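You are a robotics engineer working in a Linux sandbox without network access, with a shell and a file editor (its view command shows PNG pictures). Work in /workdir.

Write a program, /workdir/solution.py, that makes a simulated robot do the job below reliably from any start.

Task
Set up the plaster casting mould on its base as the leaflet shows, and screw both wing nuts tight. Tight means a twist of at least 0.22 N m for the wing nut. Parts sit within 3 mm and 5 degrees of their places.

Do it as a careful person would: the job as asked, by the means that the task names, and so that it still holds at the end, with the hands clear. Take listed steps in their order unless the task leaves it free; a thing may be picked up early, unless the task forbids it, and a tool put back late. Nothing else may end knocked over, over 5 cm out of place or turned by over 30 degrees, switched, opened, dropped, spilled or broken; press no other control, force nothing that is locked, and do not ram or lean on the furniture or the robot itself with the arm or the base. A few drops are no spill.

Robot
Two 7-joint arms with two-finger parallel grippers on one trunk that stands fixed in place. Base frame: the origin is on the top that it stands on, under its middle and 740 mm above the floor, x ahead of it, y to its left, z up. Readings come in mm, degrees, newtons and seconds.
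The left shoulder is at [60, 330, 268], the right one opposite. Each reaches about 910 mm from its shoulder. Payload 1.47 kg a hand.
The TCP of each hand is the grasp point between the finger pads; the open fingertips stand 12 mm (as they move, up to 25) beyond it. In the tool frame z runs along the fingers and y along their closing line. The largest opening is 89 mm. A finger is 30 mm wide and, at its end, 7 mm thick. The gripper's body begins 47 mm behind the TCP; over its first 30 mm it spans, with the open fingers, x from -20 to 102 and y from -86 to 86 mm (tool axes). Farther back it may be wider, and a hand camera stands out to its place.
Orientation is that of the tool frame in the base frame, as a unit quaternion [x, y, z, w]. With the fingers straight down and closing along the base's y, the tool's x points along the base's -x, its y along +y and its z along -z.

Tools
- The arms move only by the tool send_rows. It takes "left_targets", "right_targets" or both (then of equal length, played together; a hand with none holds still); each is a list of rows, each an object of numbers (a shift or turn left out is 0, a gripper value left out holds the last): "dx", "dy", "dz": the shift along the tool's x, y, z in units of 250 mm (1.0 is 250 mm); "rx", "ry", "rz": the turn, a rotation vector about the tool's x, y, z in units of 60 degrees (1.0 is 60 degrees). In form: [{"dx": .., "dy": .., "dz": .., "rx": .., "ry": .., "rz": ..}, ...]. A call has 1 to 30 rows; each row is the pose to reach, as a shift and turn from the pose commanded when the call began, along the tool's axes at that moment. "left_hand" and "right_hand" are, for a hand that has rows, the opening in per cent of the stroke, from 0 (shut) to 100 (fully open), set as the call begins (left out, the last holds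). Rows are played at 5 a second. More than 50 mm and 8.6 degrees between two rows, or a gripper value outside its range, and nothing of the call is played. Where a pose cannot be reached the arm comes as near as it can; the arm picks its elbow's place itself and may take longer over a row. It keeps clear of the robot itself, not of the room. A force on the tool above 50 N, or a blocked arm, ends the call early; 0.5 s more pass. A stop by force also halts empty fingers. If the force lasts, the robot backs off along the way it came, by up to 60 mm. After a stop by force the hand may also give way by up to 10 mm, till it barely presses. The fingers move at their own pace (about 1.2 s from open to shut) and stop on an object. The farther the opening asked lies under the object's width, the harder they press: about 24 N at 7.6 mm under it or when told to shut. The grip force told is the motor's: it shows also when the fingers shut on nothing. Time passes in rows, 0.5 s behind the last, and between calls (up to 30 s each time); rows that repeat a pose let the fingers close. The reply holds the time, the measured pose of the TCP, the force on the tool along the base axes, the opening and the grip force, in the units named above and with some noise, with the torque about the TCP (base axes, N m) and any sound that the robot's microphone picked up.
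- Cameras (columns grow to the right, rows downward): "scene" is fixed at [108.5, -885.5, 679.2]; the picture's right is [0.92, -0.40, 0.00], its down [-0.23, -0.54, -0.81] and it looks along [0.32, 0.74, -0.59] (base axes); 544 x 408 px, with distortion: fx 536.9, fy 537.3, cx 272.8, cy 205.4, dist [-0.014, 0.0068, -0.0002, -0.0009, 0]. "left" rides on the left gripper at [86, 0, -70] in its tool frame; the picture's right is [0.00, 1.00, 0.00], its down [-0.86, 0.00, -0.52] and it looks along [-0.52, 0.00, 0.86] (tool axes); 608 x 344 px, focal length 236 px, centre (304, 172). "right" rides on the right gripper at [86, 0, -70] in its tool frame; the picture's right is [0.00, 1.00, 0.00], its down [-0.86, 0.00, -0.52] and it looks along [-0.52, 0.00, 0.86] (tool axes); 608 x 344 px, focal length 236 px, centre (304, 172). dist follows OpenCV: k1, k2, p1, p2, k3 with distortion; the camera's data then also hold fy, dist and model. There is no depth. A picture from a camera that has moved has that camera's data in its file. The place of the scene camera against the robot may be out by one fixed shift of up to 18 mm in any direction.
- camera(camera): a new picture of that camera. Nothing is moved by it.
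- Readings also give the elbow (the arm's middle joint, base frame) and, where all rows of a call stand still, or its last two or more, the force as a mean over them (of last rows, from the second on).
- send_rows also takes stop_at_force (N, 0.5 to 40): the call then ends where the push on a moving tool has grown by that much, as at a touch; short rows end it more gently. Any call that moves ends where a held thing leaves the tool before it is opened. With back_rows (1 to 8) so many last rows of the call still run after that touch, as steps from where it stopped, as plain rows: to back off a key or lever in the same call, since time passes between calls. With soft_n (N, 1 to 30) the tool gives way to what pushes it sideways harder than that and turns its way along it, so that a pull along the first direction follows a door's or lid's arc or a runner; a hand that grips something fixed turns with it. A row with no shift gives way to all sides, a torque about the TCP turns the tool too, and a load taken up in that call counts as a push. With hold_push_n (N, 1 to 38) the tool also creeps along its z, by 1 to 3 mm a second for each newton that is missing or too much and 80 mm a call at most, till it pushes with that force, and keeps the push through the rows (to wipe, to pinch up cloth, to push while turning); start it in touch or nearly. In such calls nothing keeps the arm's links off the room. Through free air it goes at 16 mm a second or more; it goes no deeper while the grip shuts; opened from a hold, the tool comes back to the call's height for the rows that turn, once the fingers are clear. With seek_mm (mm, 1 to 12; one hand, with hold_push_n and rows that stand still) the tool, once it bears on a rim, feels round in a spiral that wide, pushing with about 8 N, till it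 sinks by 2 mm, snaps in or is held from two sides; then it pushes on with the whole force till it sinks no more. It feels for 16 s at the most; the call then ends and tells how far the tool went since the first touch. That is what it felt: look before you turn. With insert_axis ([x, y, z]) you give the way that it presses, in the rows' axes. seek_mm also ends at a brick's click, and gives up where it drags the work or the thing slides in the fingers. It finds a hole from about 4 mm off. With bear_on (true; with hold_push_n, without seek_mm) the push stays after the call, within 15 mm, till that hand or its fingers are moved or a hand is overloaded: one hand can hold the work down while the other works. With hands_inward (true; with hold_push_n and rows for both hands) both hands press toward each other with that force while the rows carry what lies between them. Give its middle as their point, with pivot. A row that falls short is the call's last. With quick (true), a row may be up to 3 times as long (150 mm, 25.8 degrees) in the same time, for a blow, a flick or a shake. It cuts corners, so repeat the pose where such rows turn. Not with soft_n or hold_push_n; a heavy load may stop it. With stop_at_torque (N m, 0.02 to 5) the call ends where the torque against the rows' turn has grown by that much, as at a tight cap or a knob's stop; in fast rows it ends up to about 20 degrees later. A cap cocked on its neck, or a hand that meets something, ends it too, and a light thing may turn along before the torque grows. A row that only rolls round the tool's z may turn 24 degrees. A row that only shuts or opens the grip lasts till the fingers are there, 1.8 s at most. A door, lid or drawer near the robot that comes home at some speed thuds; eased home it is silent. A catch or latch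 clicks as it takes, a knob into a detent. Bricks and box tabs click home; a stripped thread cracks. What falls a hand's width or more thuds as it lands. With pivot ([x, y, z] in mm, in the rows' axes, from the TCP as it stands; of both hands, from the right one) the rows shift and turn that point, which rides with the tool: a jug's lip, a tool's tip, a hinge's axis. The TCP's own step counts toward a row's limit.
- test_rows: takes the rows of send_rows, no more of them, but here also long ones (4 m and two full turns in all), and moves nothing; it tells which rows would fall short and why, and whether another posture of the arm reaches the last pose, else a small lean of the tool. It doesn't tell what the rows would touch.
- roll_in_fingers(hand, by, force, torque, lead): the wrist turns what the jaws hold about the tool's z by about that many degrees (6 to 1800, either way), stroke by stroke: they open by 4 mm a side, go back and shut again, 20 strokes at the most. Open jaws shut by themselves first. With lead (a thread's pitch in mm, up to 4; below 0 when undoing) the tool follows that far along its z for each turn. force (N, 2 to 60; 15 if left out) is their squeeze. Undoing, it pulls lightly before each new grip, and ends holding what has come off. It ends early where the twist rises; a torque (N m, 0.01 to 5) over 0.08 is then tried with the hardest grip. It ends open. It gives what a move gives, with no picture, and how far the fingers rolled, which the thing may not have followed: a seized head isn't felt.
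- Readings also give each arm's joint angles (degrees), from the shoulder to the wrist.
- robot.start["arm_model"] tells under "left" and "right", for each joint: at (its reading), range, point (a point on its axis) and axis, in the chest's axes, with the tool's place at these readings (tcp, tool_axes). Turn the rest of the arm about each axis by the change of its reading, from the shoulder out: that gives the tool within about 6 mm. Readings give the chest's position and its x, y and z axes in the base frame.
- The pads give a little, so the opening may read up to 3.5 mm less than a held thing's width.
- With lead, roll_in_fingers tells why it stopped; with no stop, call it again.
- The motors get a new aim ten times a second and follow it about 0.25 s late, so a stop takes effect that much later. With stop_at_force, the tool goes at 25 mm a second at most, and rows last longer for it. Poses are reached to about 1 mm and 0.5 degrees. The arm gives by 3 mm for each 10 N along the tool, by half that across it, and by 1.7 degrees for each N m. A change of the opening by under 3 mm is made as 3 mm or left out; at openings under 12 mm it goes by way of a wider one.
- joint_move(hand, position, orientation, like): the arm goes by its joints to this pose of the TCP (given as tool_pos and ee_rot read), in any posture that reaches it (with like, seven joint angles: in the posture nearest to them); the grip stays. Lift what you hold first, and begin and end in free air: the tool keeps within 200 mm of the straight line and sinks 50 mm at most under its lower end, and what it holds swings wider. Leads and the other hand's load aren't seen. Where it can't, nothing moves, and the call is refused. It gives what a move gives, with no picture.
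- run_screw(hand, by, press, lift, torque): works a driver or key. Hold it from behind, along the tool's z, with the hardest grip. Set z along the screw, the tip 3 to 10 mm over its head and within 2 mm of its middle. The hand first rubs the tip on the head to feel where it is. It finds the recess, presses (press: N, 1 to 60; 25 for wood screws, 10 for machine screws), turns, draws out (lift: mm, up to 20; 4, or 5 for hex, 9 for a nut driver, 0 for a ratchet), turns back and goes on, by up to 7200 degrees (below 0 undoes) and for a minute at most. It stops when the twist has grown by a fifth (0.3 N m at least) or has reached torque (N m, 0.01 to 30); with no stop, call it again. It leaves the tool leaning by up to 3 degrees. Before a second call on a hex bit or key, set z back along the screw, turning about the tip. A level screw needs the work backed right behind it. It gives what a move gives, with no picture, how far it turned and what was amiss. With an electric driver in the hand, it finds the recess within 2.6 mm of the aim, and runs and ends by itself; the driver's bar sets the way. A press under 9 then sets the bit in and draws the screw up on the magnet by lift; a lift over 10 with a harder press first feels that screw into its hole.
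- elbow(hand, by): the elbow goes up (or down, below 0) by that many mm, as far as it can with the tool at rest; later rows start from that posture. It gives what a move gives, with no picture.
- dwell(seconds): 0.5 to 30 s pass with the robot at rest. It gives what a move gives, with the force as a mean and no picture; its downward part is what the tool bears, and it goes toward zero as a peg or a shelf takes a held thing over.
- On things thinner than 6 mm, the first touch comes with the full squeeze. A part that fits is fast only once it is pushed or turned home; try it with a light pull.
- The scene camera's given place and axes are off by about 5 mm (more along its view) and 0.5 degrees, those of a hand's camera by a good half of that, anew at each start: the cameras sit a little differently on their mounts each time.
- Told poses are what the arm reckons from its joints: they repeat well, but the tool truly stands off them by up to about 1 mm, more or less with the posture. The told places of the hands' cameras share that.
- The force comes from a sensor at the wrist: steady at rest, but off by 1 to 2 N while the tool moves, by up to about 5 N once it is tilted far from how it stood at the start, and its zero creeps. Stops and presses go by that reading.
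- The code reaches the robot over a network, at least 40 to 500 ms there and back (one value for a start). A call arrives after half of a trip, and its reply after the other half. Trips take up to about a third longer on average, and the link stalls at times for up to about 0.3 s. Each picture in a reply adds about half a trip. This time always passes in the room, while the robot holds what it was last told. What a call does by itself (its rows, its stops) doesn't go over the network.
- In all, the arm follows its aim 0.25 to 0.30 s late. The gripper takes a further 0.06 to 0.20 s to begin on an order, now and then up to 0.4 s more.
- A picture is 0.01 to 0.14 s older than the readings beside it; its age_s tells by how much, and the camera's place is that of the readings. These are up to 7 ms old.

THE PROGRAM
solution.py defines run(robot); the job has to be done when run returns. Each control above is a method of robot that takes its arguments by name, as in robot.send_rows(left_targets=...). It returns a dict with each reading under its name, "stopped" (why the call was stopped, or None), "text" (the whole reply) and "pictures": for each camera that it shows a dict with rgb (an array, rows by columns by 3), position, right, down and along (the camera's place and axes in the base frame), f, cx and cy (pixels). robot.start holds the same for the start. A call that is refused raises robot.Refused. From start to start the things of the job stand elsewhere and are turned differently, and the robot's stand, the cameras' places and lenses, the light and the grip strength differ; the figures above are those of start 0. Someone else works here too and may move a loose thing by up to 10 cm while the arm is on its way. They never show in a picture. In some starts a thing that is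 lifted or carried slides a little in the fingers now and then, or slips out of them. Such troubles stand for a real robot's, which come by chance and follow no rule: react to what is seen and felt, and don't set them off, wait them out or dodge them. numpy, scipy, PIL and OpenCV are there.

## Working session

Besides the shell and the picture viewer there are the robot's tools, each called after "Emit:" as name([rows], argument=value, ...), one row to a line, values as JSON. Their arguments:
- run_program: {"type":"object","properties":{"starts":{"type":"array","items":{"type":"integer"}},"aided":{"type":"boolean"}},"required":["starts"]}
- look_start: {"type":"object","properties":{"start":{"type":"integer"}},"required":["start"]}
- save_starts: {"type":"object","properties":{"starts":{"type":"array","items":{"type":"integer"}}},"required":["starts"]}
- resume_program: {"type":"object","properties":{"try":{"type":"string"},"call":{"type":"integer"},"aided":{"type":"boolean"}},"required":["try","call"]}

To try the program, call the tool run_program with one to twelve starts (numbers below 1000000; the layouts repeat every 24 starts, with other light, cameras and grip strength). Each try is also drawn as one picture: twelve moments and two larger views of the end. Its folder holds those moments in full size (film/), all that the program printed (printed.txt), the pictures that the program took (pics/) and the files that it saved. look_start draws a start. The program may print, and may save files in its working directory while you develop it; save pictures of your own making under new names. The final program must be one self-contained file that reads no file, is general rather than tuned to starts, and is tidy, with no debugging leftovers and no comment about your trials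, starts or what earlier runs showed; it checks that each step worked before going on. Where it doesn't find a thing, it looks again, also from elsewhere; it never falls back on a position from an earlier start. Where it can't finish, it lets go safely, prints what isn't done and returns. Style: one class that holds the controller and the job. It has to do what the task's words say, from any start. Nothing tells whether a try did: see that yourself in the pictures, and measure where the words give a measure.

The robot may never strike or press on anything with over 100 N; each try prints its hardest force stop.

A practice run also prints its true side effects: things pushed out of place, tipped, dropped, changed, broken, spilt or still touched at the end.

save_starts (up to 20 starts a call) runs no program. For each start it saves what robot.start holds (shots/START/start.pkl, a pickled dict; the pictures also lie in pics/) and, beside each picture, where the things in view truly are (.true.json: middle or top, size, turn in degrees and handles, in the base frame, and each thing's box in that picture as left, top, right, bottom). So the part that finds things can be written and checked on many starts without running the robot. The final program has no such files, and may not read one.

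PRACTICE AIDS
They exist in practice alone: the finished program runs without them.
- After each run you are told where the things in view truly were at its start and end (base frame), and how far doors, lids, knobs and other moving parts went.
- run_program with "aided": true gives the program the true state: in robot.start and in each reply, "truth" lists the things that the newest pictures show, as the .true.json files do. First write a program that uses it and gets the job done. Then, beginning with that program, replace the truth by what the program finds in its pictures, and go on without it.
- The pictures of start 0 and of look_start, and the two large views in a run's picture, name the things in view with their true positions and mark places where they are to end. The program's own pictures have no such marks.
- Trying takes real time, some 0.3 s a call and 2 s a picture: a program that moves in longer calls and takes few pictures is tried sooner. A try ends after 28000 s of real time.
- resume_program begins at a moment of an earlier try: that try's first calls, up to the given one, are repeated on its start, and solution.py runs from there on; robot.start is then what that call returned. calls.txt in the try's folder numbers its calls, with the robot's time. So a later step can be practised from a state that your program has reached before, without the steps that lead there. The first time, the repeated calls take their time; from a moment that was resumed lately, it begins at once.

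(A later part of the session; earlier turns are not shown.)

```bash
cd /workdir; sed -n 420,800p solution.py
```

```text
def rough_misfit(views):
    """The shift of a camera against its told pose that best explains where its views show the open fingers."""
    shifts = nudge(grid(span(9, 1), span(9, 1), span(18, 2), [0], [0], [0]))
    scores = [match(view, "bench", finger_edges(view), view.pose @ inverse(view.told @ shifts) @ view.tool, 0.8)
              for view in views]
    return shifts[np.sum(scores, 0).argmax()]


def calibrate(views, misfit, reaches, base=None):
    """Fits how one camera truly sits against its told pose to its views of the open fingers and, if given, of the base."""
    likely = np.array([10, 10, 1, 0.01, 0.01, 10, 3, 3, 6, 0.3, 0.3, 0.3])
    total = np.r_[np.zeros(6), step_of(misfit)] / likely
    for reach in reaches:
        for view in views:
            view.pose = view.told @ nudge((total * likely)[6:])
        equations = [finger_equations(view, reach) for view in views]
        if base:
            pose = base.pose @ nudge((total * likely)[:6])
            equations.append(all_equations(views, base.kind, pose, [(STUDS, pose)], reach))
        errors, weights, _, by_part, by_camera = map(np.concatenate, zip(*equations))
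        slopes = np.c_[by_part, by_camera] * likely
        total += np.linalg.solve(slopes.T @ (slopes * weights[:, None]) + np.eye(12), slopes.T @ (errors * weights) - total)
    return nudge((total * likely)[6:])


def grid(*ranges):
    return np.stack(np.meshgrid(*ranges, indexing="ij"), -1).reshape(-1, len(ranges))


def plan_map(views, colour, height, corner, size):
    """How well the views agree on the colour over a level plane, in cells of MAP_CELL from the corner on."""
    total, count = np.zeros(size[::-1], np.float32), np.zeros(size[::-1], np.float32)
    for view in views:
        lens = np.array([[view.focal[0], 0, view.centre[0], 0], [0, view.focal[1], view.centre[1], 0], [0, 0, 1, 0]])
        cells = np.array([[MAP_CELL, 0, corner[0]], [0, MAP_CELL, corner[1]], [0, 0, height], [0, 0, 1]])
        seen, likely = (cv2.warpPerspective(image, lens @ inverse(view.pose) @ cells, tuple(size),
                                            flags=cv2.INTER_LINEAR | cv2.WARP_INVERSE_MAP)
                        for image in (view.clear, view.clear * colour_map(view, colour)))
        total, count = total + likely, count + seen
    return total / (count + 0.05)


def template_cells(radius):
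    """The places in the plan of a square template's cells."""
    half = int(radius / MAP_CELL)
    return grid(*[np.arange(-half, half + 1.0) * MAP_CELL] * 2)[:, ::-1].reshape(2 * half + 1, -1, 2)


def best_fits(plan, template, yaws, area, most, apart):
    """The level poses in the area at which the template fits best; plan(corner, size) gives the map."""
    half = len(template) // 2
    size = (np.subtract(area[1], area[0]) / MAP_CELL).astype(int) + 2 * half + 1
    likely = plan(np.array(area[0]) - half * MAP_CELL, size)
    score, best_yaw = np.full(size[::-1] - 2 * half, -1.0), np.zeros(size[::-1] - 2 * half)
    for yaw in yaws:
        turned = cv2.warpAffine(np.float32(template), cv2.getRotationMatrix2D((half, half), -yaw, 1), template.shape)
        fit = cv2.matchTemplate(likely, turned, cv2.TM_CCORR)
        best_yaw[fit > score], score = yaw, np.maximum(fit, score)
    poses = []
    while len(poses) < most and score.max() > 0.15:
        row, column = np.unravel_index(score.argmax(), score.shape)
        poses.append(shift(*np.add(area[0], (column * MAP_CELL, row * MAP_CELL))) @ turn(Z, best_yaw[row, column]))
        cv2.circle(score, (int(column), int(row)), int(apart / MAP_CELL), -1.0, -1)
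    return poses


def propose(views, kind, rest, area, most):
    """The likeliest poses of a part that lies in the area as rest does, anywhere and turned any way."""
    rest = shift(*-carry(rest, kind.shape.middle)[:2]) @ rest
    corners = carry(rest, kind.shape.corners)
    cells = template_cells(length(corners[:, :2]).max() + 12)
    heights = np.linspace(corners[:, 2].min() + 1, corners[:, 2].max() - 1.7, 5)
    cuts = [depth_in(kind.shape, carry(inverse(rest), np.insert(cells.reshape(-1, 2), 2, height, 1))) for height in heights]
    best = np.argmax([(cut > -0.3).sum() * (100 + height) for cut, height in zip(cuts, heights)])
    cut = cuts[best].reshape(len(cells), -1)
    inside, around = cut > -0.3, (cut < -1.5) & (cut > -9)
    symmetric = depth_in(kind.shape, carry(inverse(rest) @ turn(Z, 180), corners)).min() > -1
    yaws = np.linspace(0, 360, 2 * int(np.clip(0.65 * len(cells), 15, 60)), endpoint=False)
    places = best_fits(partial(plan_map, views, kind.top_colour, heights[best]), inside / inside.sum() - around / around.sum(),
                       yaws[:len(yaws) // 2] if symmetric else yaws, area, most, 20)
    return [place @ turn(Z, flip) @ rest for place in places for flip in ((0,) if symmetric else (0, 180))]


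def find_leaflets(views):
    """The leaflets lean back from a straight foot, white against the bench, at the far side of the work."""
    def plan(corner, size):
        return plan_map(views, "white", 0, corner, size) - plan_map(views, "bench", 0, corner, size)
    x, y = template_cells(214).transpose(2, 0, 1)
    strip = (abs(x) < 13) & (abs(y) < 210)
    return best_fits(plan, strip * (np.sign(x) + 0.5) / strip.sum() / 2, range(-20, 21, 2), ((380, -560), (680, 640)), 2, 400)


def judge(views, kind, poses, blockers=(), pixels=1.5):
    """How well the views bear out that the part is there, from 0 to 1, for poses that lie near the first."""
    scores, weights = [np.zeros(len(poses))], [2.0]
    for view in views:
        edges = edges_in_view(view, kind.shape, poses[0], blockers)
        if len(edges[0]) >= 10:
            band = pixels * length(carry(poses[0], edges[0]) - view.pose[:3, 3]).mean() / view.focal[0]
            scores.append(match(view, kind.colour, edges, np.asarray(poses), band))
            weights.append(min(len(edges[0]), 60) / band)
    return np.average(scores, 0, weights)


def locate(views, kind, pose, frame, ranges, spread, blockers=(), starts=3):
    """The sharpest fit, begun from the likeliest of the nudges that the six ranges span in the frame's axes."""
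    steps = grid(*ranges)
    poses = frame @ nudge(steps) @ inverse(frame) @ pose
    scale = np.repeat([1, min(kind.shape.radius / 60, 1)], 3)
    steps = steps * scale
    scores, fits = judge(views, kind, [pose, *poses], blockers)[1:] - 0.002 * length(steps), []
    while len(fits) < starts and scores.max() > -1:
        best = scores.argmax()
        fit, sharp = refine(views, kind, poses[best], frame, spread, blockers)
        change = step_of(inverse(frame) @ fit @ inverse(pose) @ frame) * scale
        fits.append((fit, sharp - 0.004 * length(change)))
        scores[length(steps - steps[best]) < 3] = -1
    return max(fits, key=lambda fit: fit[1])


def known_depth(view, things):
    """For every second pixel, how far ahead the nearest of the things lies."""
    rows, columns = view.clear[::2, ::2].shape
    rays = np.c_[(2 * grid(range(rows), range(columns))[:, ::-1] - view.centre) / view.focal, np.ones(rows * columns)]
    depth = np.full(len(rays), 1e4, np.float32)
    for shape, pose in things:
        eye, targets = carry(inverse(pose), view.pose[:3, 3]), carry(inverse(pose) @ view.pose, rays)
        near = length(np.cross(unit(targets - eye), shape.middle - eye)) < shape.radius
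        depth[near] = np.minimum(depth[near], cast(shape, eye, targets[near])[0])
    return depth.reshape(rows, columns)


def hunt(views, kind, area, others, alike, most=5):
    """The poses, tilted any way, in which the part best covers its colour; alike are things of that colour."""
    layers = []
    for view in views:
        explained = cv2.resize(np.float32(known_depth(view, alike) < 1e4), view.clear.shape[::-1])
        likely = colour_map(view, kind.colour)
        inner = np.clip(2 * cv2.GaussianBlur(likely, (0, 0), 2.5) - 1, 0, 1)
        likely = cv2.dilate(likely, np.ones((3, 3))) * (1 - 0.3 * inner) * (1 - 0.45 * cv2.dilate(explained, np.ones((5, 5))))
        layers.append((view, cv2.GaussianBlur(likely, (0, 0), 0.7), known_depth(view, [*others, *view.blockers])))

    def cover(points):
        total, count = 0.0, 0.0
        for view, likely, depth in layers:
            pixels = project(view, points)
            seen = in_picture(view, pixels) & ((points - view.pose[:3, 3]) @ view.pose[:3, 2] < sample(depth, pixels / 2) + 1.5)
            total, count = total + seen * sample(likely, pixels), count + seen
        return ((total + 0.2) / (count + 1) * np.clip(1.5 + points[..., 2] / 4, 0, 1)).mean(1)

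    random, shape = np.random.default_rng(0), kind.shape
    outline = (shape.points - shape.middle)[random.permutation(len(shape.points))[:60]]
    places = random.uniform((*area[0], 0), (*area[1], 95), (30000, 10, 3))
    scores = np.concatenate([cover(block[:, None]) for block in places.transpose(1, 0, 2)])
    places = places.transpose(1, 0, 2).reshape(-1, 3)[np.argsort(-scores)[:3000]]
    turns, scores = Rotation.random(len(places), random), np.zeros(len(places))
    for step in np.geomspace(shape.radius / 3, 0.5, 70):
        size = step * random.uniform(0, 1, (len(places), 1))
        new_places = places + size * random.normal(size=places.shape)
        new_turns = turns * Rotation.from_rotvec(size * random.normal(size=places.shape) / outline.std(0) / 3)
        new_scores = cover(outline @ new_turns.as_matrix().transpose(0, 2, 1) + new_places[:, None])
        both = np.r_[scores, new_scores]
        kept = np.arange(len(scores)) + len(scores) * (new_scores > scores)
        kept = kept[np.argsort(-both[kept])[:int(0.96 * len(kept)) + 10]]
        places, turns, scores = np.r_[places, new_places][kept], Rotation.concatenate([turns, new_turns])[kept], both[kept]
    poses = []
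    for place, rotation in zip(places, turns):
        pose = nudge(np.r_[place, rotation.as_rotvec(degrees=True)]) @ shift(*-shape.middle)
        points = carry(pose, shape.core)
        if len(poses) < most and all((depth_in(shape, carry(inverse(other), points)) > 0).mean() < 0.75 for other in poses):
            poses.append(pose)
    return poses


def locate_fallen(views, kind, pose, blockers):
    """The pose that fits the views best, near the given one or near one of its half turns."""
    random, middle = np.random.default_rng(0), shift(*kind.shape.middle)
    spread = kind.shape.points.var(0)
    scale = np.r_[1, 1, 1, np.degrees(1 / np.sqrt(spread.sum() - spread))]
    for pixels in np.geomspace(min(kind.shape.radius / 7, 6), 1.5, 6):
        for _ in range(2):
            steps = random.normal(size=(150, 6)) * scale * pixels * 0.7
            scores = judge(views, kind, [pose, *pose @ middle @ nudge(steps) @ inverse(middle)], blockers, pixels)[1:]
            pose = pose @ middle @ nudge(steps[np.argsort(-scores)[:12]].mean(0)) @ inverse(middle)
        turned = [pose @ middle @ turn(axis, 180) @ inverse(middle) for axis in (0 * X, X, Y, Z)]
        pose = max(turned, key=lambda pose: judge(views, kind, [pose], blockers, pixels)[0] + 0.004 * pose[2, 2])
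    return refine(views, kind, pose, pose @ middle, (5, 5, 5, 10, 10, 10), blockers)[0]


def span(most, step):
    return np.arange(-most, most + step / 2, step)


def level_frame(kind, pose):
    return shift(*carry(pose, kind.shape.middle)) @ turn(Z, heading(pose))


def lying_nut(kind, pose):
    return kind.shape is NUT and pose[2, 2] < 0.6 and abs(pose[2, 0]) < 0.5


def unrolled(kind, pose):
    """A lying nut may have rolled onto one wing; this is its pose with the wings level and its y upward."""
    return pose @ turn(Z, -np.degrees(np.arctan2(pose[2, 0], pose[2, 1]))) if lying_nut(kind, pose) else pose


def leeway(kind, pose):
    """How far a resting part may well be from where it is thought to be, along and about its level axes."""
    return 10, 10, 0.1, 0.05, 10 if lying_nut(kind, pose) else 0.05, 10


def locate_resting(views, kind, pose, blockers):
    """The pose near the given one that fits the views best, for a part that rests on something level."""
    ranges = span(12, 1), span(3, 1), [0], [0], [0], span(3, 1) * 60 / kind.shape.radius
    if lying_nut(kind, pose):
        ranges = span(4, 1), span(4, 1), [0], [0], span(20, 10), span(12, 4)
    return locate(views, kind, unrolled(kind, pose), level_frame(kind, pose), ranges, leeway(kind, pose), blockers)[0]


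def locate_roughly(views, kind, pose, blockers):
    """Like locate_resting, for a part that may have been pushed or turned some way."""
    poses = pose @ nudge(grid(span(12, 3), span(24, 3), [0], [0], [0], span(12, 1.5)))
    return poses[judge(views, kind, [pose, *poses], blockers, 3)[1:].argmax()]


def fine_detail(image):
    return cv2.GaussianBlur(image, (0, 0), 1.5) - cv2.GaussianBlur(image, (0, 0), 6)


def shows_peg_holes(views, blockers, pose):
    """Above zero if the views show two holes in the underside of a mould in that pose, below zero if they show none."""
    face = grid(span(55, 1), span(15, 1), [0]).reshape(111, 31, 3)
    holes, points, total = fine_detail(np.float32(length(abs(face) - PEG_X * X) > 4.5)), carry(pose, face), 0.0
    for view in views:
        seen = unblocked(view, points.reshape(-1, 3), blockers).reshape(holes.shape)
        seen = cv2.erode(np.uint8(seen), np.ones((15, 15))) > 0
        if seen.mean() > 0.5 and unit(carry(inverse(pose), view.pose[:3, 3]))[2] < -0.3:
            shades = fine_detail(np.log(sample(view.rgb, project(view, points)).sum(2) + 10))
            total += np.corrcoef(shades[seen], holes[seen])[0, 1] - 0.3
    return total


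def as_it_faces(views, kind, pose, blockers):
    """A mould has the same outline either way up, so its faces have to tell whether the pose is to be turned over."""
    turned = pose @ shift(*2 * kind.shape.middle) @ turn(X, 180)
    return max(pose, turned, key=partial(shows_peg_holes, views, blockers)) if kind.shape is MOULD else pose


def locate_held(view, kind, pose, width):
    """The pose of a part between the fingers; it is taken to have slid down only where the picture clearly says so."""
    kind = Record(colour=kind.colour, shape=SQUEEZED_MOULD if kind.shape is MOULD else kind.shape)
    pads = view.tool @ shift(z=fingertip(width) - 8)
    pose, sharp = locate([view], kind, pose, pads, (span(2, 0.5), span(1.5, 0.3), [0], [0], [0], span(1, 0.5)),
                         (2, 1, 0.3, 0.05, 0.2, 0.5), starts=1)
    slid, sharper = locate([view], kind, pose, pads, (span(12, 0.8), [0], np.arange(-2, 13, 2), [0], span(18, 2), [0]),
                           (10, 1, 10, 0.05, 10, 0.5), starts=5)
    risen = carry(slid, kind.shape.middle)[2] - carry(pose, kind.shape.middle)[2]
    return slid if sharper > sharp + 0.11 and risen < 0.3 else pose


# ---------------------------------------------------------------- the arms

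HANDS = ("left", "right")
DOWN = turn(Y, 180)
POSTURE_SEEDS = ((0, 0, 70), (40, 0, 70), (-40, 0, 70), (0, 100, 40), (0, -100, 40))


def make_arm(start, hand):
    model = start["arm_model"][hand]
    chest, tool = shift(*start["chest position"]), shift(*model["tcp"])
    chest[:3, :3], tool[:3, :3] = np.transpose(start["chest axes"]), np.transpose(model["tool_axes"])
    return Record(points=carry(chest, model["point"]), axes=unit(np.array(model["axis"]) @ chest[:3, :3].T),
                  at=np.array(model["at"]), limits=np.array(model["range"]), tool=chest @ tool)


def chain(arm, angles):
    """For each row of joint angles: a point on each joint's axis, the axes, and the tool's pose."""
    pose, points, axes = np.tile(np.eye(4), (len(angles), 1, 1)), [], []
    for point, axis, change in zip(arm.points, arm.axes, (angles - arm.at).T):
        points.append(pose[:, :3, :3] @ point + pose[:, :3, 3])
        axes.append(pose[:, :3, :3] @ axis)
        pose[:, :3, :3] = pose[:, :3, :3] @ Rotation.from_rotvec(np.outer(np.radians(change), axis)).as_matrix()
        pose[:, :3, 3] = points[-1] - pose[:, :3, :3] @ point
    return np.stack(points, 1), np.stack(axes, 1), pose @ arm.tool


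def solve_joints(arm, tools, angles):
    """Joint angles for the tool poses, with the third joint kept as it is, and how strained each posture is."""
    for _ in range(22):
        points, axes, reached = chain(arm, angles)
        twist = Rotation.from_matrix(tools[:, :3, :3] @ reached[:, :3, :3].transpose(0, 2, 1)).as_rotvec()
        miss = np.c_[(tools - reached)[:, :3, 3] / 300, twist]
        slopes = np.concatenate([np.cross(axes, reached[:, None, :3, 3] - points) / 300, axes], 2)
        slopes[:, 2] = 0
        step = (slopes @ np.linalg.solve(slopes.transpose(0, 2, 1) @ slopes + 0.002 * np.eye(6), miss[..., None]))[..., 0]
        angles = angles + np.degrees(step) * 0.5 / np.maximum(abs(step).max(1, keepdims=True), 0.5)
    angles = wrap(angles + [0, 0, 0, -90, 0, 0, 0]) + [0, 0, 0, 90, 0, 0, 0]
    spare = np.c_[arm.limits[:, 1] - angles, angles - arm.limits[:, 0], (angles[:, 3] - 44) / 2, abs(angles[:, 5]) - 8]
    spare[:, 3] += 5 - abs(angles[:, 2]) / 10  # the arm folds this much further by swinging its elbow aside
    strain = (np.clip(1 - spare / 14, 0, None) ** 2).sum(1) * 5 + abs(angles[:, 2]) / 20 + abs(angles[:, 4]) / 200
    strain += angles[:, 5] < 0
    return angles, np.where((length(miss) < 0.01) & (spare.min(1) > 0.5), strain, np.inf)


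def postures(arm, *stages):
    """The easiest posture for each list of tool poses, of which each stage is reached from the one before."""
    stages = [np.repeat(tools, len(POSTURE_SEEDS), 0) for tools in stages]
    wrists = stages[0][:, :3, 3] - 220 * stages[0][:, :3, 2] - arm.points[0]
    angles = np.tile([0.0, 0, 0, 110, 0, 0, 0], (len(wrists), 1))
    angles[:, [2, 4, 5]] = np.tile(POSTURE_SEEDS, (len(wrists) // len(POSTURE_SEEDS), 1))
    angles[:, 0] = np.degrees(np.arctan2(wrists[:, 1], wrists[:, 0])) * np.sign(arm.axes[0, 2]) - 0.7 * angles[:, 2]
    _, axes, reached = chain(arm, angles)
    sine = (np.cross(reached[:, :3, 1], stages[0][:, :3, 1]) * axes[:, 6]).sum(1)
    angles[:, 6] = np.degrees(np.arctan2(sine, (reached[:, :3, 1] * stages[0][:, :3, 1]).sum(1)))
    total = 0.0
    for number, tools in enumerate(stages):
        solved, strain = solve_joints(arm, tools, angles)
        total = total + strain + np.where((number > 0) & (abs(solved - angles).max(1) > 60), np.inf, 0)
        angles = solved
    best = total.reshape(-1, len(POSTURE_SEEDS)).argmin(1) + np.arange(0, len(total), len(POSTURE_SEEDS))
    return angles[best], total[best]


# ---------------------------------------------------------------- how each kind of part is gripped and where it goes

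def grips_across(width, tips, offsets, tilts=(0, 20, -20, 35, -35), frame=np.eye(4), cost=0.0):
    """Grips from above that close along the frame's y, with the fingertips down to that height in it.

    A hand that leans far has its camera on the upper side."""
    return [Record(pose=frame @ shift(x, 0, tips + 16 * abs(np.sin(np.radians(tilt)))) @ turn(Y, tilt) @ turn(Z, flip)
                   @ DOWN @ shift(z=-fingertip(width)), width=width, cost=cost + abs(x) / 8 + abs(tilt) / 5,
                   name=(*frame[:3, 3].round(), width, x, tilt, flip))
            for x in offsets for tilt in tilts for flip in (0, 180) if tilt * (90 - flip) >= -30 * 90]


def odd_grips(kind, pose):
    """Grips for a part however it lies: across each of its holds that is not too steep, from above or aslant.

    Each comes with a spare that keeps a little higher or, on a nut, reaches less far beyond it."""
    grips, spare = [], (0, 6, 7) if kind.shape is NUT else (3.5, 12, 7)
    for spot, axis, width, depth in kind.holds:
        closing, frame = pose[:3, :3] @ axis, shift(*carry(pose, spot))
        if abs(closing[2]) < 0.75:
            up = unit(Z - closing[2] * closing)
            frame[:3, :3] = np.c_[np.cross(closing, up), closing, up]
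            for (higher, beyond, cost), tilt in product([(0, 12, 0), spare], range(-60, 61, 15)):
                tips = higher - min(depth, frame[2, 3] - 0.3)
                grips += grips_across(width, tips, [-np.clip(tilt / 2, -beyond, beyond)], [tilt], inverse(pose) @ frame, cost)
    return grips


def pecks(reach_x, reach_y, step):
    """Offsets in the base's axes at which to try a seat, the likeliest first."""
    offsets = grid(span(reach_x, step), span(reach_y, step))
    sizes = length(offsets / np.add((reach_x, reach_y), 0.01))
    return offsets[np.argsort(sizes)][:(sizes < 1.02).sum()]


def make_kind(name, shape, colour, sure, stage, count=1, **more):
    """sure: the least match that counts as seeing it; stage: its step in the leaflet;
    holds: place, closing line, width and depth of its odd grips; bored: whether it goes over a stud;
    wide: how far outward it keeps on the way down; and as heights above its seat: hover, where it is looked at,
    entry, where it can first touch, and slack, where it may be let go."""
    usual = dict(rests=[np.eye(4)], top_colour=colour, turns=(0, 180), hover=32.0, slack=2.0, wide=0.0, bored=False)
    return Record(name=name, shape=shape, colour=colour, sure=sure, stage=stage, count=count, **{**usual, **more})


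def board(height, places):
    return dict(rests=[shift(z=RACK_FLOOR)], top_colour="varnish", holds=[
        ((side * x, 0, height / 2), *hold) for x in places for side in (1, -1) for hold in ((Z, height, 4), (Y, 9, -4))])


NUT_LEANING, NUT_LYING, NUT_ON_WINGS = (shift(z=z) @ turn(X, tilt) for z, tilt in ((4, 30), (8, 90), (12, 121)))
SILICONE = dict(grips=grips_across(47, 2, [0, 25, -25]) + grips_across(47, 8, [0, 25, -25], cost=2.0),
                holds=[((x, 0, 9.5), *hold) for x in (0, 45, -45) for hold in ((Y, 47, 7), (Z, 18, -6))],
                entry=7.0, slack=5.1, pecks=pecks(5.4, 3.6, 1.8))
BORED = dict(bored=True, pecks=pecks(2.5, 2.5, 2.5))

FOOT = make_kind("base", BASE, "wood", 0.66, 1)
PINK = make_kind("pink mould", MOULD, "pink", 0.72, 2, **SILICONE)
```

```bash
cd /workdir; sed -n 800,1250p solution.py
```

```text
PINK = make_kind("pink mould", MOULD, "pink", 0.72, 2, **SILICONE)
BLUE = make_kind("blue mould", MOULD, "blue", 0.72, 2, **SILICONE)
LONG = make_kind("long board", LONG_BOARD, "brown", 0.6, 3, 3, grips=grips_across(9, 29, [0, 25, -25, 45, -45], (0, 20, -20)),
                 hover=36.0, entry=24.0, wide=2.5, pecks=pecks(0, 3.2, 0.8), **board(49, (15, 48, 80)))
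END = make_kind("end board", END_BOARD, "brown", 0.6, 4, 2, grips=grips_across(9, 24, [0, 29, -29], (0, 20, -20)),
                hover=76.0, entry=44.0, slack=8.0, wide=1.0, pecks=pecks(0, 6.6, 2.2), **board(44, (20, 42, 68)))
BLOCK = make_kind("clamp", CLAMP, "yellow", 0.6, 5, 2, grips=grips_across(24, 34, [6]), hover=82.0, entry=70.0, turns=(0,),
                  holds=[((6, 0, 44), Y, 24, 10), ((0, 0, 12), Y, 24, 10), ((16, 0, 49), X, 60, 10), ((0, 0, 12), X, 28, 10)],
                  **BORED)
WING_NUT = make_kind("wing nut", NUT, "steel", 0.66, 6, 2, grips=grips_across(16, 2, [0], [0]), entry=10.0, slack=4.0,
                     turns=range(0, 360, 30), rests=[NUT_LYING, NUT_ON_WINGS, np.eye(4)],
                     holds=[((0, 0, 16), X, 36, 8), ((0, 0, 10), Z, 19, 8)], **BORED)
KINDS = (PINK, BLUE, LONG, END, BLOCK, WING_NUT)

THREAD_TOP, PITCH, SWEEP, PAST_WINGS, WING_LAG = 78.0, 1.0, 200, 46, 21
TIGHT_ONCE, TIGHT_THRICE = 0.35, 0.27  # N m, well above the 0.22 asked for because the readings are noisy
WIGGLE = np.array([(3.5 * np.sin(angle), np.sin(2 * angle), 0) for angle in [*np.linspace(0, 2 * np.pi, 17)[1:], 0, 0]])
WORK_AREA = ((-20, -680), (620, 400))
TRAVEL_HEIGHT, BACKED_OFF = 210.0, shift(z=-130)
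PARKING = {"left": shift(300, 400, 330) @ turn(Z, 180) @ DOWN, "right": shift(285, -720, 330) @ turn(Z, 120) @ DOWN}
SURVEY = {"left": ((440, 140, 180), (200, 170, 90), (280, -80, 220)),
          "right": ((240, -200, 150), (440, -250, 180), (330, -440, 110))}
MOST_SETBACKS = 20


def raised(pose, height=TRAVEL_HEIGHT):
    return shift(z=height - pose[2, 3]) @ pose


def around(pose, reach):
    return np.clip([pose[:2, 3] - reach, pose[:2, 3] + reach], *WORK_AREA)


def apart(shape, one, other):
    """How far the shape's corners move between the two poses."""
    return length(carry(one, shape.corners) - carry(other, shape.corners)).max()


def variants(kind, pose):
    return [pose @ turn(Z, degrees) for degrees in kind.turns]


def nearest_variant(kind, pose, other):
    return min([pose @ turn(Z, yaw) for yaw in kind.turns if yaw % 180 == 0], key=partial(apart, kind.shape, other))


def off_bench(tool, gap):
    return carry(tool, hand_shape(gap).corners)[:, 2].min() > -2 and tool[2, 2] < 0.2


def grip_holds(grip, gap):
    """Whether the fingers stand as they would on the part; across a nut they may sink in between the wings."""
    return (grip.width - 5 if grip.width > 20 else grip.width / 2) < gap < grip.width + 4.5


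def rows_for(hand, steps):
    return {hand + "_targets": [dict(zip(("dx", "dy", "dz", "rx", "ry", "rz"), (step / np.repeat([250, 60], 3)).tolist()))
                                for step in steps]}


def other_than(hand):
    return HANDS[hand == "left"]


class MouldSetter:
    """A setback in any step raises RuntimeError; the work then goes on from what the cameras show."""

    def __init__(self, robot):
        self.robot = robot
        self.reading = robot.start
        self.arms = {hand: make_arm(robot.start, hand) for hand in HANDS}
        self.body = {hand: [(POLE, np.eye(4))] + [(OWN_COLUMN if side == hand else OTHER_ARM, shift(*arm.points[0, :2]))
                                                  for side, arm in self.arms.items()] for hand in HANDS}
        self.aim = {hand: self.tool(hand) for hand in HANDS}
        self.camera = {hand: inverse(self.tool(hand)) @ told_pose(robot.start["pictures"][hand]) for hand in HANDS}
        self.misfit = {hand: np.eye(4) for hand in HANDS}
        self.bench = {}
        self.parked = set()
        self.base = Record(kind=FOOT, pose=None, seat=None, lost=None)
        self.parts = [Record(kind=kind, pose=None, seat=None, lost=None) for kind in KINDS for _ in range(kind.count)]
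        self.steps = []
        self.fixtures = []
        self.overview = []
        self.load = None
        self.tried = Counter()

    # ------------------------------------------------------------ moving

    def tool(self, hand):
        pose = shift(*self.reading[hand + "_tool_pos"])
        pose[:3, :3] = Rotation.from_quat(self.reading[hand + "_ee_rot"]).as_matrix()
        return pose

    def gap(self, hand):
        return self.reading[hand + "_finger_gap"]

    def play(self, hand, steps, gap=None, **options):
        """Plays nudges from the present aim as rows; tells whether the hand got to the last."""
        steps = np.array(steps, float)
        if gap is not None:
            options[hand + "_hand"] = float(np.clip(100 * gap / FULL_GAP, 0, 100))
        start = self.aim[hand]
        self.reading = self.robot.send_rows(**rows_for(hand, steps), **options)
        self.parked.discard(hand)
        way = steps[-1:]
        if self.reading["stopped"]:
            way = np.linspace(np.vstack([0 * steps[0], steps[:-1]]), steps, 100).reshape(-1, 6)
        got = inverse(start) @ self.tool(hand)
        twists = Rotation.from_rotvec(way[:, 3:], degrees=True).inv() * Rotation.from_matrix(got[:3, :3])
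        misses = np.hypot(length(way[:, :3] - got[:3, 3]), 2 * np.degrees(twists.magnitude()))
        followed = misses.min() < 4 and "hold_push_n" not in options
        self.aim[hand] = start @ nudge(way[misses.argmin()]) if followed else self.tool(hand)
        self.check_load()
        return not self.reading["stopped"] and misses.min() < 4

    def move(self, hand, goal, pace=30.0, **options):
        """Goes straight to the goal, by pace mm a row."""
        way = step_of(inverse(self.aim[hand]) @ goal)
        count = int(np.clip(np.ceil(max(length(way[:3]) / pace, length(way[3:]) / 8)), 1, 30))
        return self.play(hand, np.linspace(way / count, way, count), **options)

    def feel(self, hand, goal, pace=30.0, force=6.0):
        """Goes to the goal or to the first touch; tells how far above the goal the hand ends."""
        self.move(hand, goal, pace, stop_at_force=force)
        return self.tool(hand)[2, 3] - goal[2, 3]

    def approach(self, hand, goal):
        if self.feel(hand, goal) > 3 or length(self.tool(hand)[:3, 3] - goal[:3, 3]) > 4:
            raise RuntimeError("something is in the hand's way")

    def set_gap(self, hand, gap):
        if abs(self.gap(hand) - gap) > 1.5:
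            self.play(hand, [np.zeros(6)], gap=gap)

    def overhead(self, hand, tool):
        """The pose at travel height above the tool pose, moved outward where that would be close to the arm's shoulder."""
        outward = (tool[:3, 3] - self.arms[hand].points[0]) * (1, 1, 0)
        return shift(*unit(outward) * max(160 - length(outward), 0)) @ raised(tool)

    def rise(self, hand):
        aim, goal = self.aim[hand], self.overhead(hand, self.aim[hand])
        if aim[2, 3] < 120 and length((goal - aim)[:2, 3]) > 5:
            self.move(hand, raised(aim, min(aim[2, 3] + 60, 150)))
        if aim[2, 3] < TRAVEL_HEIGHT - 10:
            self.move(hand, goal)

    def reaches(self, hand, *goals, anyhow=False):
        """Whether the arm can go straight from goal to goal or, with anyhow, reach the last in some posture."""
        text = self.robot.test_rows(**rows_for(hand, [step_of(inverse(self.aim[hand]) @ goal) for goal in goals]))["text"]
        return "fall short" not in text or anyhow and "another posture" in text

    def swing(self, hand, goal, angles, halve=True):
        """Goes by the joints to the goal, through the free air above all things; in two halves if need be."""
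        self.rise(hand)
        try:
            self.reading = self.robot.joint_move(
                hand=hand, position=goal[:3, 3].tolist(), like=angles.tolist(),
                orientation=Rotation.from_matrix(goal[:3, :3]).as_quat().tolist())
        except self.robot.Refused:
            middle = (angles + self.reading[hand + "_joint angles"]) / 2
            halfway = raised(chain(self.arms[hand], middle[None])[2][0], TRAVEL_HEIGHT + 50)
            return (halve and self.reaches(hand, goal, anyhow=True) and self.swing(hand, halfway, middle, False)
                    and self.swing(hand, goal, angles, False))
        self.parked.discard(hand)
        self.aim[hand] = self.tool(hand) if self.reading["stopped"] else goal
        self.check_load()
        return not self.reading["stopped"]

    def park(self, hand):
        if hand not in self.parked and self.swing(hand, PARKING[hand], postures(self.arms[hand], PARKING[hand][None])[0][0]):
            self.parked.add(hand)

    def travel(self, hand, goal, angles):
        self.park(other_than(hand))
        arrived = self.swing(hand, goal, angles)
        self.tried[hand] += 0.3 * (not arrived)
        return arrived

    # ------------------------------------------------------------ looking

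    def picture(self, hand):
        picture = self.robot.camera(camera=hand)["pictures"][hand]
        if hand not in self.bench:
            self.bench[hand] = bench_colour([picture, self.robot.start["pictures"][hand]])
        view = make_view(picture, self.bench[hand], self.camera[hand], self.misfit[hand], self.gap(hand))
        view.hand = hand
        return view

    def look_at(self, hand, point, yaw, distance, lean=20.0, changes=(0, 20, -20, 40, -40, 70, -70, 110, -110, 180)):
        """A picture of the point, taken with the hand turned as nearly to the yaw as the arm allows."""
        sight = carry(self.camera[hand] @ turn(X, 8), distance * Z)
        tools = np.array([shift(*point) @ turn(Z, yaw + change) @ DOWN @ turn(Y, lean) @ shift(*-sight) for change in changes])
        angles, strain = postures(self.arms[hand], tools)
        for best in np.argsort(strain + np.abs(changes) / 10):
            room = min(clearance(hand_shape(FULL_GAP), tools[best], self.fixtures, 60) - 50,
                       clearance(hand_shape(FULL_GAP), tools[best], self.body[hand]))
            if np.isfinite(strain[best]) and room > 0 and self.travel(hand, tools[best], angles[best]):
                self.set_gap(hand, FULL_GAP)
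                return [self.picture(hand)]
        return []

    def look_around(self, point, turned=0):
        """Pictures of the point from above and from as many sides as can be reached; a base nearby is located anew."""
        hand, point = HANDS[int(point[1] < 0)], (*point[:2], 20)
        views = self.look_at(hand, point, 180 + turned, 300)
        for yaw in range(turned + 60, turned + 420, 72):
            views += self.look_at(hand, point, yaw, 300, -10, (0, 15, -15, 30, -30))
        if views and self.near_base(point):
            found, score = self.find(self.base, views, around(self.base.pose, 150))
            if score > FOOT.sure:
                self.update(self.base, nearest_variant(FOOT, found, self.base.pose))
        return views

    def near_base(self, point):
        return self.base.pose is not None and length(point[:2] - self.base.pose[:2, 3]) < 200

    def survey(self, turned=0):
        return [view for hand in HANDS for x, y, yaw in SURVEY[hand] for view in self.look_at(hand, (x, y, 0), yaw + turned, 400)]

    def obstacles(self, without=None):
        """The shapes and poses of all that is known to stand on the bench."""
        things = [thing for thing in [self.base, *self.parts] if thing.pose is not None]
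        found = [(thing.kind.shape, thing.pose) for thing in things if thing is not without]
        return found + [(STUDS, thing.pose) for thing in things if thing is self.base] + self.fixtures

    def can_lie(self, part, pose):
        """Whether the part could lie there: on the bench or on something, and not inside anything."""
        kind, others = part.kind, [other for other in self.obstacles(part) if not (part.kind.bored and other[0] is STUDS)]
        sunk = [(shape, shift(z=GROOVE_FLOOR - BASE_TOP) @ place if shape is BASE else place) for shape, place in others]
        bearers = [other for other in self.obstacles(part) if other[0] is not LEAFLET]
        bearers += [(PEGS, place) for shape, place in others if shape is BASE]
        lowest = carry(pose, kind.shape.corners)[:, 2].min()
        borne = lowest > -4 and (lowest < 8 or clearance(kind.shape, pose, bearers) < 3)
        return part is self.base or borne and clearance(kind.shape, pose, [*sunk, (POLE, np.eye(4))], 0, "core") > -1.5

    def fallen_poses(self, part, views, area, others):
        """Poses, tilted any way, that the part may have come to lie in."""
        kind = part.kind
        alike = [(other.kind.shape, other.pose) for other in self.parts
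                 if other.kind.colour == kind.colour and other.pose is not None]
        seats = [pose for _, other, seat in self.undone() if other is kind for pose in variants(kind, self.base.pose @ seat)]
        seeds = sorted(seats, key=lambda pose: -judge(views, kind, [pose], others, 3)[0])[:2]
        seeds += [part.lost] if part.lost is not None and self.can_lie(part, part.lost) else []
        seeds += hunt(views, kind, area, others, alike)
        return seeds[:2] + [locate_fallen(views, kind, pose, others) for pose in seeds]

    def find(self, part, views, area, fallen=False):
        """The pose in the area that the views bear out best for the part, and how well they do."""
        kind, others = part.kind, [*self.obstacles(part), (POLE, np.eye(4))]
        guesses = []
        for rest in kind.rests if part.pose is None or kind is WING_NUT else [part.pose]:
            poses = [pose for pose in propose(views, kind, rest, area, 2 + 3 * kind.count) if self.can_lie(part, pose)]
            guesses += sorted(poses, key=lambda pose: -judge(views, kind, [pose], others)[0])[:3]
        if part is self.base:
            guesses += [locate_roughly(views, kind, pose, others) for pose in (part.pose, part.lost) if pose is not None]
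        poses = [locate_resting(views, kind, pose, others) for pose in [part.pose, *guesses] if pose is not None]
        if fallen:
            poses = [pose for pose in poses + self.fallen_poses(part, views, area, others) if self.can_lie(part, pose)]
        scores = np.array([judge(views, kind, [pose], others)[0] for pose in poses])
        if kind is WING_NUT and not fallen:
            scores -= [0.04 * (pose[2, 2] < -0.3) for pose in poses]  # it seldom comes to rest on its wings
        elif kind is WING_NUT and part.lost is not None:
            # A nut is hard to tell from other small dark things, but those show in the overview as well.
            scores += [np.clip(0.32 - judge(self.overview, kind, [pose], others)[0],
                               0 if length((pose - part.lost)[:3, 3]) < 30 else -1, 0.21) for pose in poses]
        if part.pose is not None:
            scores[0] = max(scores[0] + 0.06, min(scores[0] + 0.22, kind.sure + 0.01))
        return (poses[scores.argmax()], scores.max()) if poses else (None, 0.0)

    def update(self, part, pose):
        part.pose, part.lost = pose, None
        for other in self.parts:
            if other.seat is not None:
                other.pose = self.base.pose @ other.seat

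    def lose(self, part, pose=None):
        part.pose, part.seat, part.lost = None, None, part.pose if pose is None else pose

    def follow(self, part, views):
        """Finds the part again in the newest view; where it is not to be seen there, it is lost."""
        kind, before, others = part.kind, part.pose, self.obstacles(part)
        found, score = self.find(part, views[-1:], around(before, 150))
        if score < kind.sure:
            self.lose(part)
            raise RuntimeError(f"the {kind.name} is not where it was")
        found = nearest_variant(kind, found, before)
        spread = (0.4, 0.4, 0.1, 0.05, 0.05, 0.3) if part is self.base else leeway(kind, before)
        kept = refine(views, kind, before, level_frame(kind, before), spread, others)[0]
        better = judge(views[-1:], kind, [found], others)[0] - judge(views[-1:], kind, [kept], others)[0]
        moved = better > (0.04 if apart(kind.shape, found, before) < 20 else 0.17)
        self.update(part, as_it_faces(views, kind, found if moved else kept, others))

    def search(self, part):
        """Looks for a lost part from all sides, where it was last or else where a survey suggests; gives the last views."""
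        fallen, turned, guess = part is not self.base, 25 * self.tried["searches"], part.lost
        self.tried["searches"] += 1
        for surveyed in (False, True):
            if surveyed:
                guess = self.find(part, self.survey(turned), WORK_AREA, fallen)[0]
            views = [] if guess is None else self.look_around(guess[:3, 3], turned)
            pose, score = self.find(part, views, around(guess, 170), fallen) if views else (None, 0.0)
            if score > part.kind.sure - min(turned / 1200, 0.08):
                pose = as_it_faces(views, part.kind, pose, self.obstacles(part))
                self.update(part, pose if fallen or part.lost is None else nearest_variant(part.kind, pose, part.lost))
                return views
        raise RuntimeError(f"the {part.kind.name} is not to be seen")

    def inspect(self, views):
        """Counts as lost each mould, board and clamp that the views don't show in its seat; tells whether all are there."""
        seated = [part for part in self.parts if part.seat is not None and part.kind is not WING_NUT and views]
        play = nudge(grid(span(2, 1), span(2, 1), [0], [0], [0], [0]))
        scores = [judge(views, part.kind, [part.pose, *part.pose @ play], self.obstacles(part)).max() for part in seated]
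        for part, score in zip(seated, scores):
            if score < 0.8 * part.kind.sure:
                self.lose(part)
        return all(part.seat is not None for part in seated)

    def adjust(self, hand, views, misfit, base=None):
        self.misfit[hand] = calibrate(views, misfit, (4, 3, 2, 2, 1.5, 1.5, 1.5), base)
        for view in views:
            view.pose = view.told @ self.misfit[hand]

    def take_stock(self):
        """Finds all things, and learns from the fingers and the base how each hand's camera truly sits."""
        self.overview = self.survey()
        views = {hand: [view for view in self.overview if view.hand == hand] for hand in HANDS}
        for hand in HANDS:
            self.adjust(hand, views[hand], rough_misfit(views[hand]))
        self.fixtures = [(LEAFLET, pose) for pose in find_leaflets(self.overview)]
        self.spot(self.base)
        if self.base.pose is None:
            self.search(self.base)
        for hand in HANDS[::-1]:
            for yaw in (90, 180, 270):
                views[hand] += self.look_at(hand, carry(self.base.pose, 10 * Z), heading(self.base.pose) + yaw, 250, 10)
            self.adjust(hand, views[hand], self.misfit[hand], self.base)
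        for part in self.parts:
            self.spot(part)
        self.fixtures += [(RACK, raised(part.pose, 0)) for part in self.parts
                          if part.kind in (LONG, END) and part.pose is not None]

    def spot(self, part):
        part.pose = None
        pose, score = self.find(part, self.overview, WORK_AREA)
        part.pose = pose if score > part.kind.sure else None

    # ------------------------------------------------------------ planning

    def ease(self, hand, tools, gaps, without, sweep=0):
        """For each tool pose: the posture above it, the best of its gaps, and a cost that is infinite if it is out."""
        tools = np.array(tools)
        stages = [tools @ turn(Z, degrees) for degrees in range(sweep, -1, -40)]
        angles, costs = postures(self.arms[hand], *stages, np.array([self.overhead(hand, tool) for tool in tools]))
        others, best_gaps = self.obstacles(without), [choice[-1] for choice in gaps]
        points, _, overheads = chain(self.arms[hand], angles)
        wrists = points[:, 4] + (tools - overheads)[:, :3, 3]
        for number in np.flatnonzero(np.isfinite(costs)):
            room = min(clearance(FOREARM, shift(*wrists[number]), others),
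                       *(clearance(hand_shape(gaps[number][-1]), stage[number], self.body[hand]) for stage in stages))
            costs[number] += 3 - room / 10 if room > 0 else np.inf
            tightness = []
            for rank, gap in enumerate(gaps[number]):
                room = clearance(hand_shape(gap), tools[number], others + self.body[hand], 12)
                tightness.append(rank + 24 / (room + 2) if room > 0.5 and off_bench(tools[number], gap) else np.inf)
                if room >= 8:
                    break
            best_gaps[number] = gaps[number][np.argmin(tightness)]
            costs[number] += min(tightness)
        return angles, best_gaps, costs

    def takes(self, part, sources, grips):
        """All ways to take the part up from one of the source poses, the easiest first."""
        found = []
        for hand in HANDS:
            ways = [Record(part=part, hand=hand, grip=grip, source=number, name=(hand, grip.name, *source[:2, 3] // 50))
                    for number, source in enumerate(sources) for grip in grips if off_bench(source @ grip.pose, grip.width + 7)]
            ways = [way for way in ways if self.tried[way.name] < 5]
            eased = self.ease(hand, [sources[way.source] @ way.grip.pose for way in ways],
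                              [[way.grip.width + more for more in (22, 13, 7)] for way in ways], part) if ways else ()
            for way, way.angles, way.gap, cost in zip(ways, *eased):
                way.cost = cost + way.grip.cost + (hand in self.parked) + 3 * self.tried[way.name] + 2 * self.tried[hand]
            found += ways
        return sorted((way for way in found if np.isfinite(way.cost)), key=lambda way: way.cost)

    def put_costs(self, part, hand, grip, goals, sweep=0):
        tools = [shift(z=part.kind.slack) @ goal @ grip.pose for goal in goals]
        return self.ease(hand, tools, [[grip.width + 4]] * len(goals), part, sweep)[2]

    def ways(self, part, sources, goals, grips, sweep=0, margin=0.0):
        """The ways to carry the part from a source pose to a goal pose that are within the margin of the easiest."""
        grips = [grip for grip in grips if off_bench(shift(z=part.kind.slack) @ goals[0] @ grip.pose, grip.width + 4)]
        found, put_costs = [], {}
        for way in self.takes(part, sources, grips):
            if found and way.cost + 2 > found[0].cost + margin:
                break
            key = way.hand, id(way.grip)
            if key not in put_costs:
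                put_costs[key] = self.put_costs(part, way.hand, way.grip, goals, sweep).min()
            if np.isfinite(put_costs[key]):
                way.cost += put_costs[key]
                found = sorted([*found, way], key=lambda way: way.cost)
        return [way for way in found if way.cost <= found[0].cost + margin]

    def free_spots(self, part, count=8):
        """Upright poses for the part on the bare bench, clear of all things and within reach of both hands if possible."""
        shape, corner, size = part.kind.shape, np.array([60, -500]), np.array([240, 440])
        bare = np.uint8(plan_map(self.overview, "bench", 0, corner, size) > 0.7)
        room = cv2.distanceTransform(np.pad(cv2.medianBlur(bare, 5), 1), cv2.DIST_L2, 5)[1:-1, 1:-1] * MAP_CELL
        places = grid(*map(np.arange, room.shape))[:, ::-1] * MAP_CELL + corner
        merit = np.where(room.ravel() > 25, np.minimum(room.ravel(), shape.radius + 40) - length(places - (330, 0)) / 12, -np.inf)
        spots = []
        while len(spots) < 8 * count and np.isfinite(merit.max()):
            place = places[merit.argmax()]
            merit[length(places - place) < 45] = -np.inf
            for yaw in range(0, 360, 45):
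                spot = shift(*place) @ turn(Z, yaw)
                cells = (carry(spot, shape.points)[None, :, :2] - corner) / MAP_CELL
                if sample(room, cells).min() > 12 and clearance(shape, spot, self.obstacles(part)) > 15:
                    spots.append(spot)
        return spots

    def meetings(self, way, lays):
        """The ways for the other hand to take the part over in mid-air and lay it upright, the easiest first."""
        part, giver, taker = way.part, way.hand, other_than(way.hand)
        grips = [grip for grip in part.kind.grips
                 if clearance(hand_shape(grip.width + 22), grip.pose, [(hand_shape(way.grip.width + 16), way.grip.pose)]) > 12]
        side, found = Y if giver == "left" else -Y, []
        for grip in sorted(grips, key=lambda grip: grip.cost)[:6]:
            poses = [shift(*lays[0][:2, 3], TRAVEL_HEIGHT + 20) @ nudge(np.r_[0, 0, 0, vector]) @ shift(*-part.kind.shape.middle)
                     for vector in Rotation.random(400, 0).as_rotvec(degrees=True)]
            poses = [pose for pose in poses if min(-(pose @ way.grip.pose)[:3, 2] @ side, (pose @ grip.pose)[:3, 2] @ side) > 0.3]
            if poses:
                angles, _, costs = zip(*(
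                    self.ease(hand, np.array(poses) @ hold.pose @ back, [[hold.width + 22]] * len(poses), part)
                    for hand, hold in ((giver, way.grip), (taker, grip)) for back in (np.eye(4), BACKED_OFF)))
                puts = self.put_costs(part, taker, grip, lays)
                costs = sum(costs) + grip.cost + puts.min()
                found += [Record(pose=pose, grip=grip, giving=giving, taking=taking, lay=lays[puts.argmin()], cost=cost)
                          for pose, giving, taking, cost in zip(poses, angles[0], angles[-1], costs) if np.isfinite(cost)]
        return sorted(found, key=lambda meeting: meeting.cost)

    # ------------------------------------------------------------ taking and putting

    def reach_for(self, way):
        """Shuts the fingers on the part that way, unless it turns out to be elsewhere; tells whether it did."""
        hand, part, grip = way.hand, way.part, way.grip

        def target(height=None):
            tool = unrolled(part.kind, part.pose) @ grip.pose
            back = Z - tool[2, 1] * tool[:3, 1]
            return tool if height is None else shift(*back * (height - tool[2, 3]) / back[2]) @ tool
```

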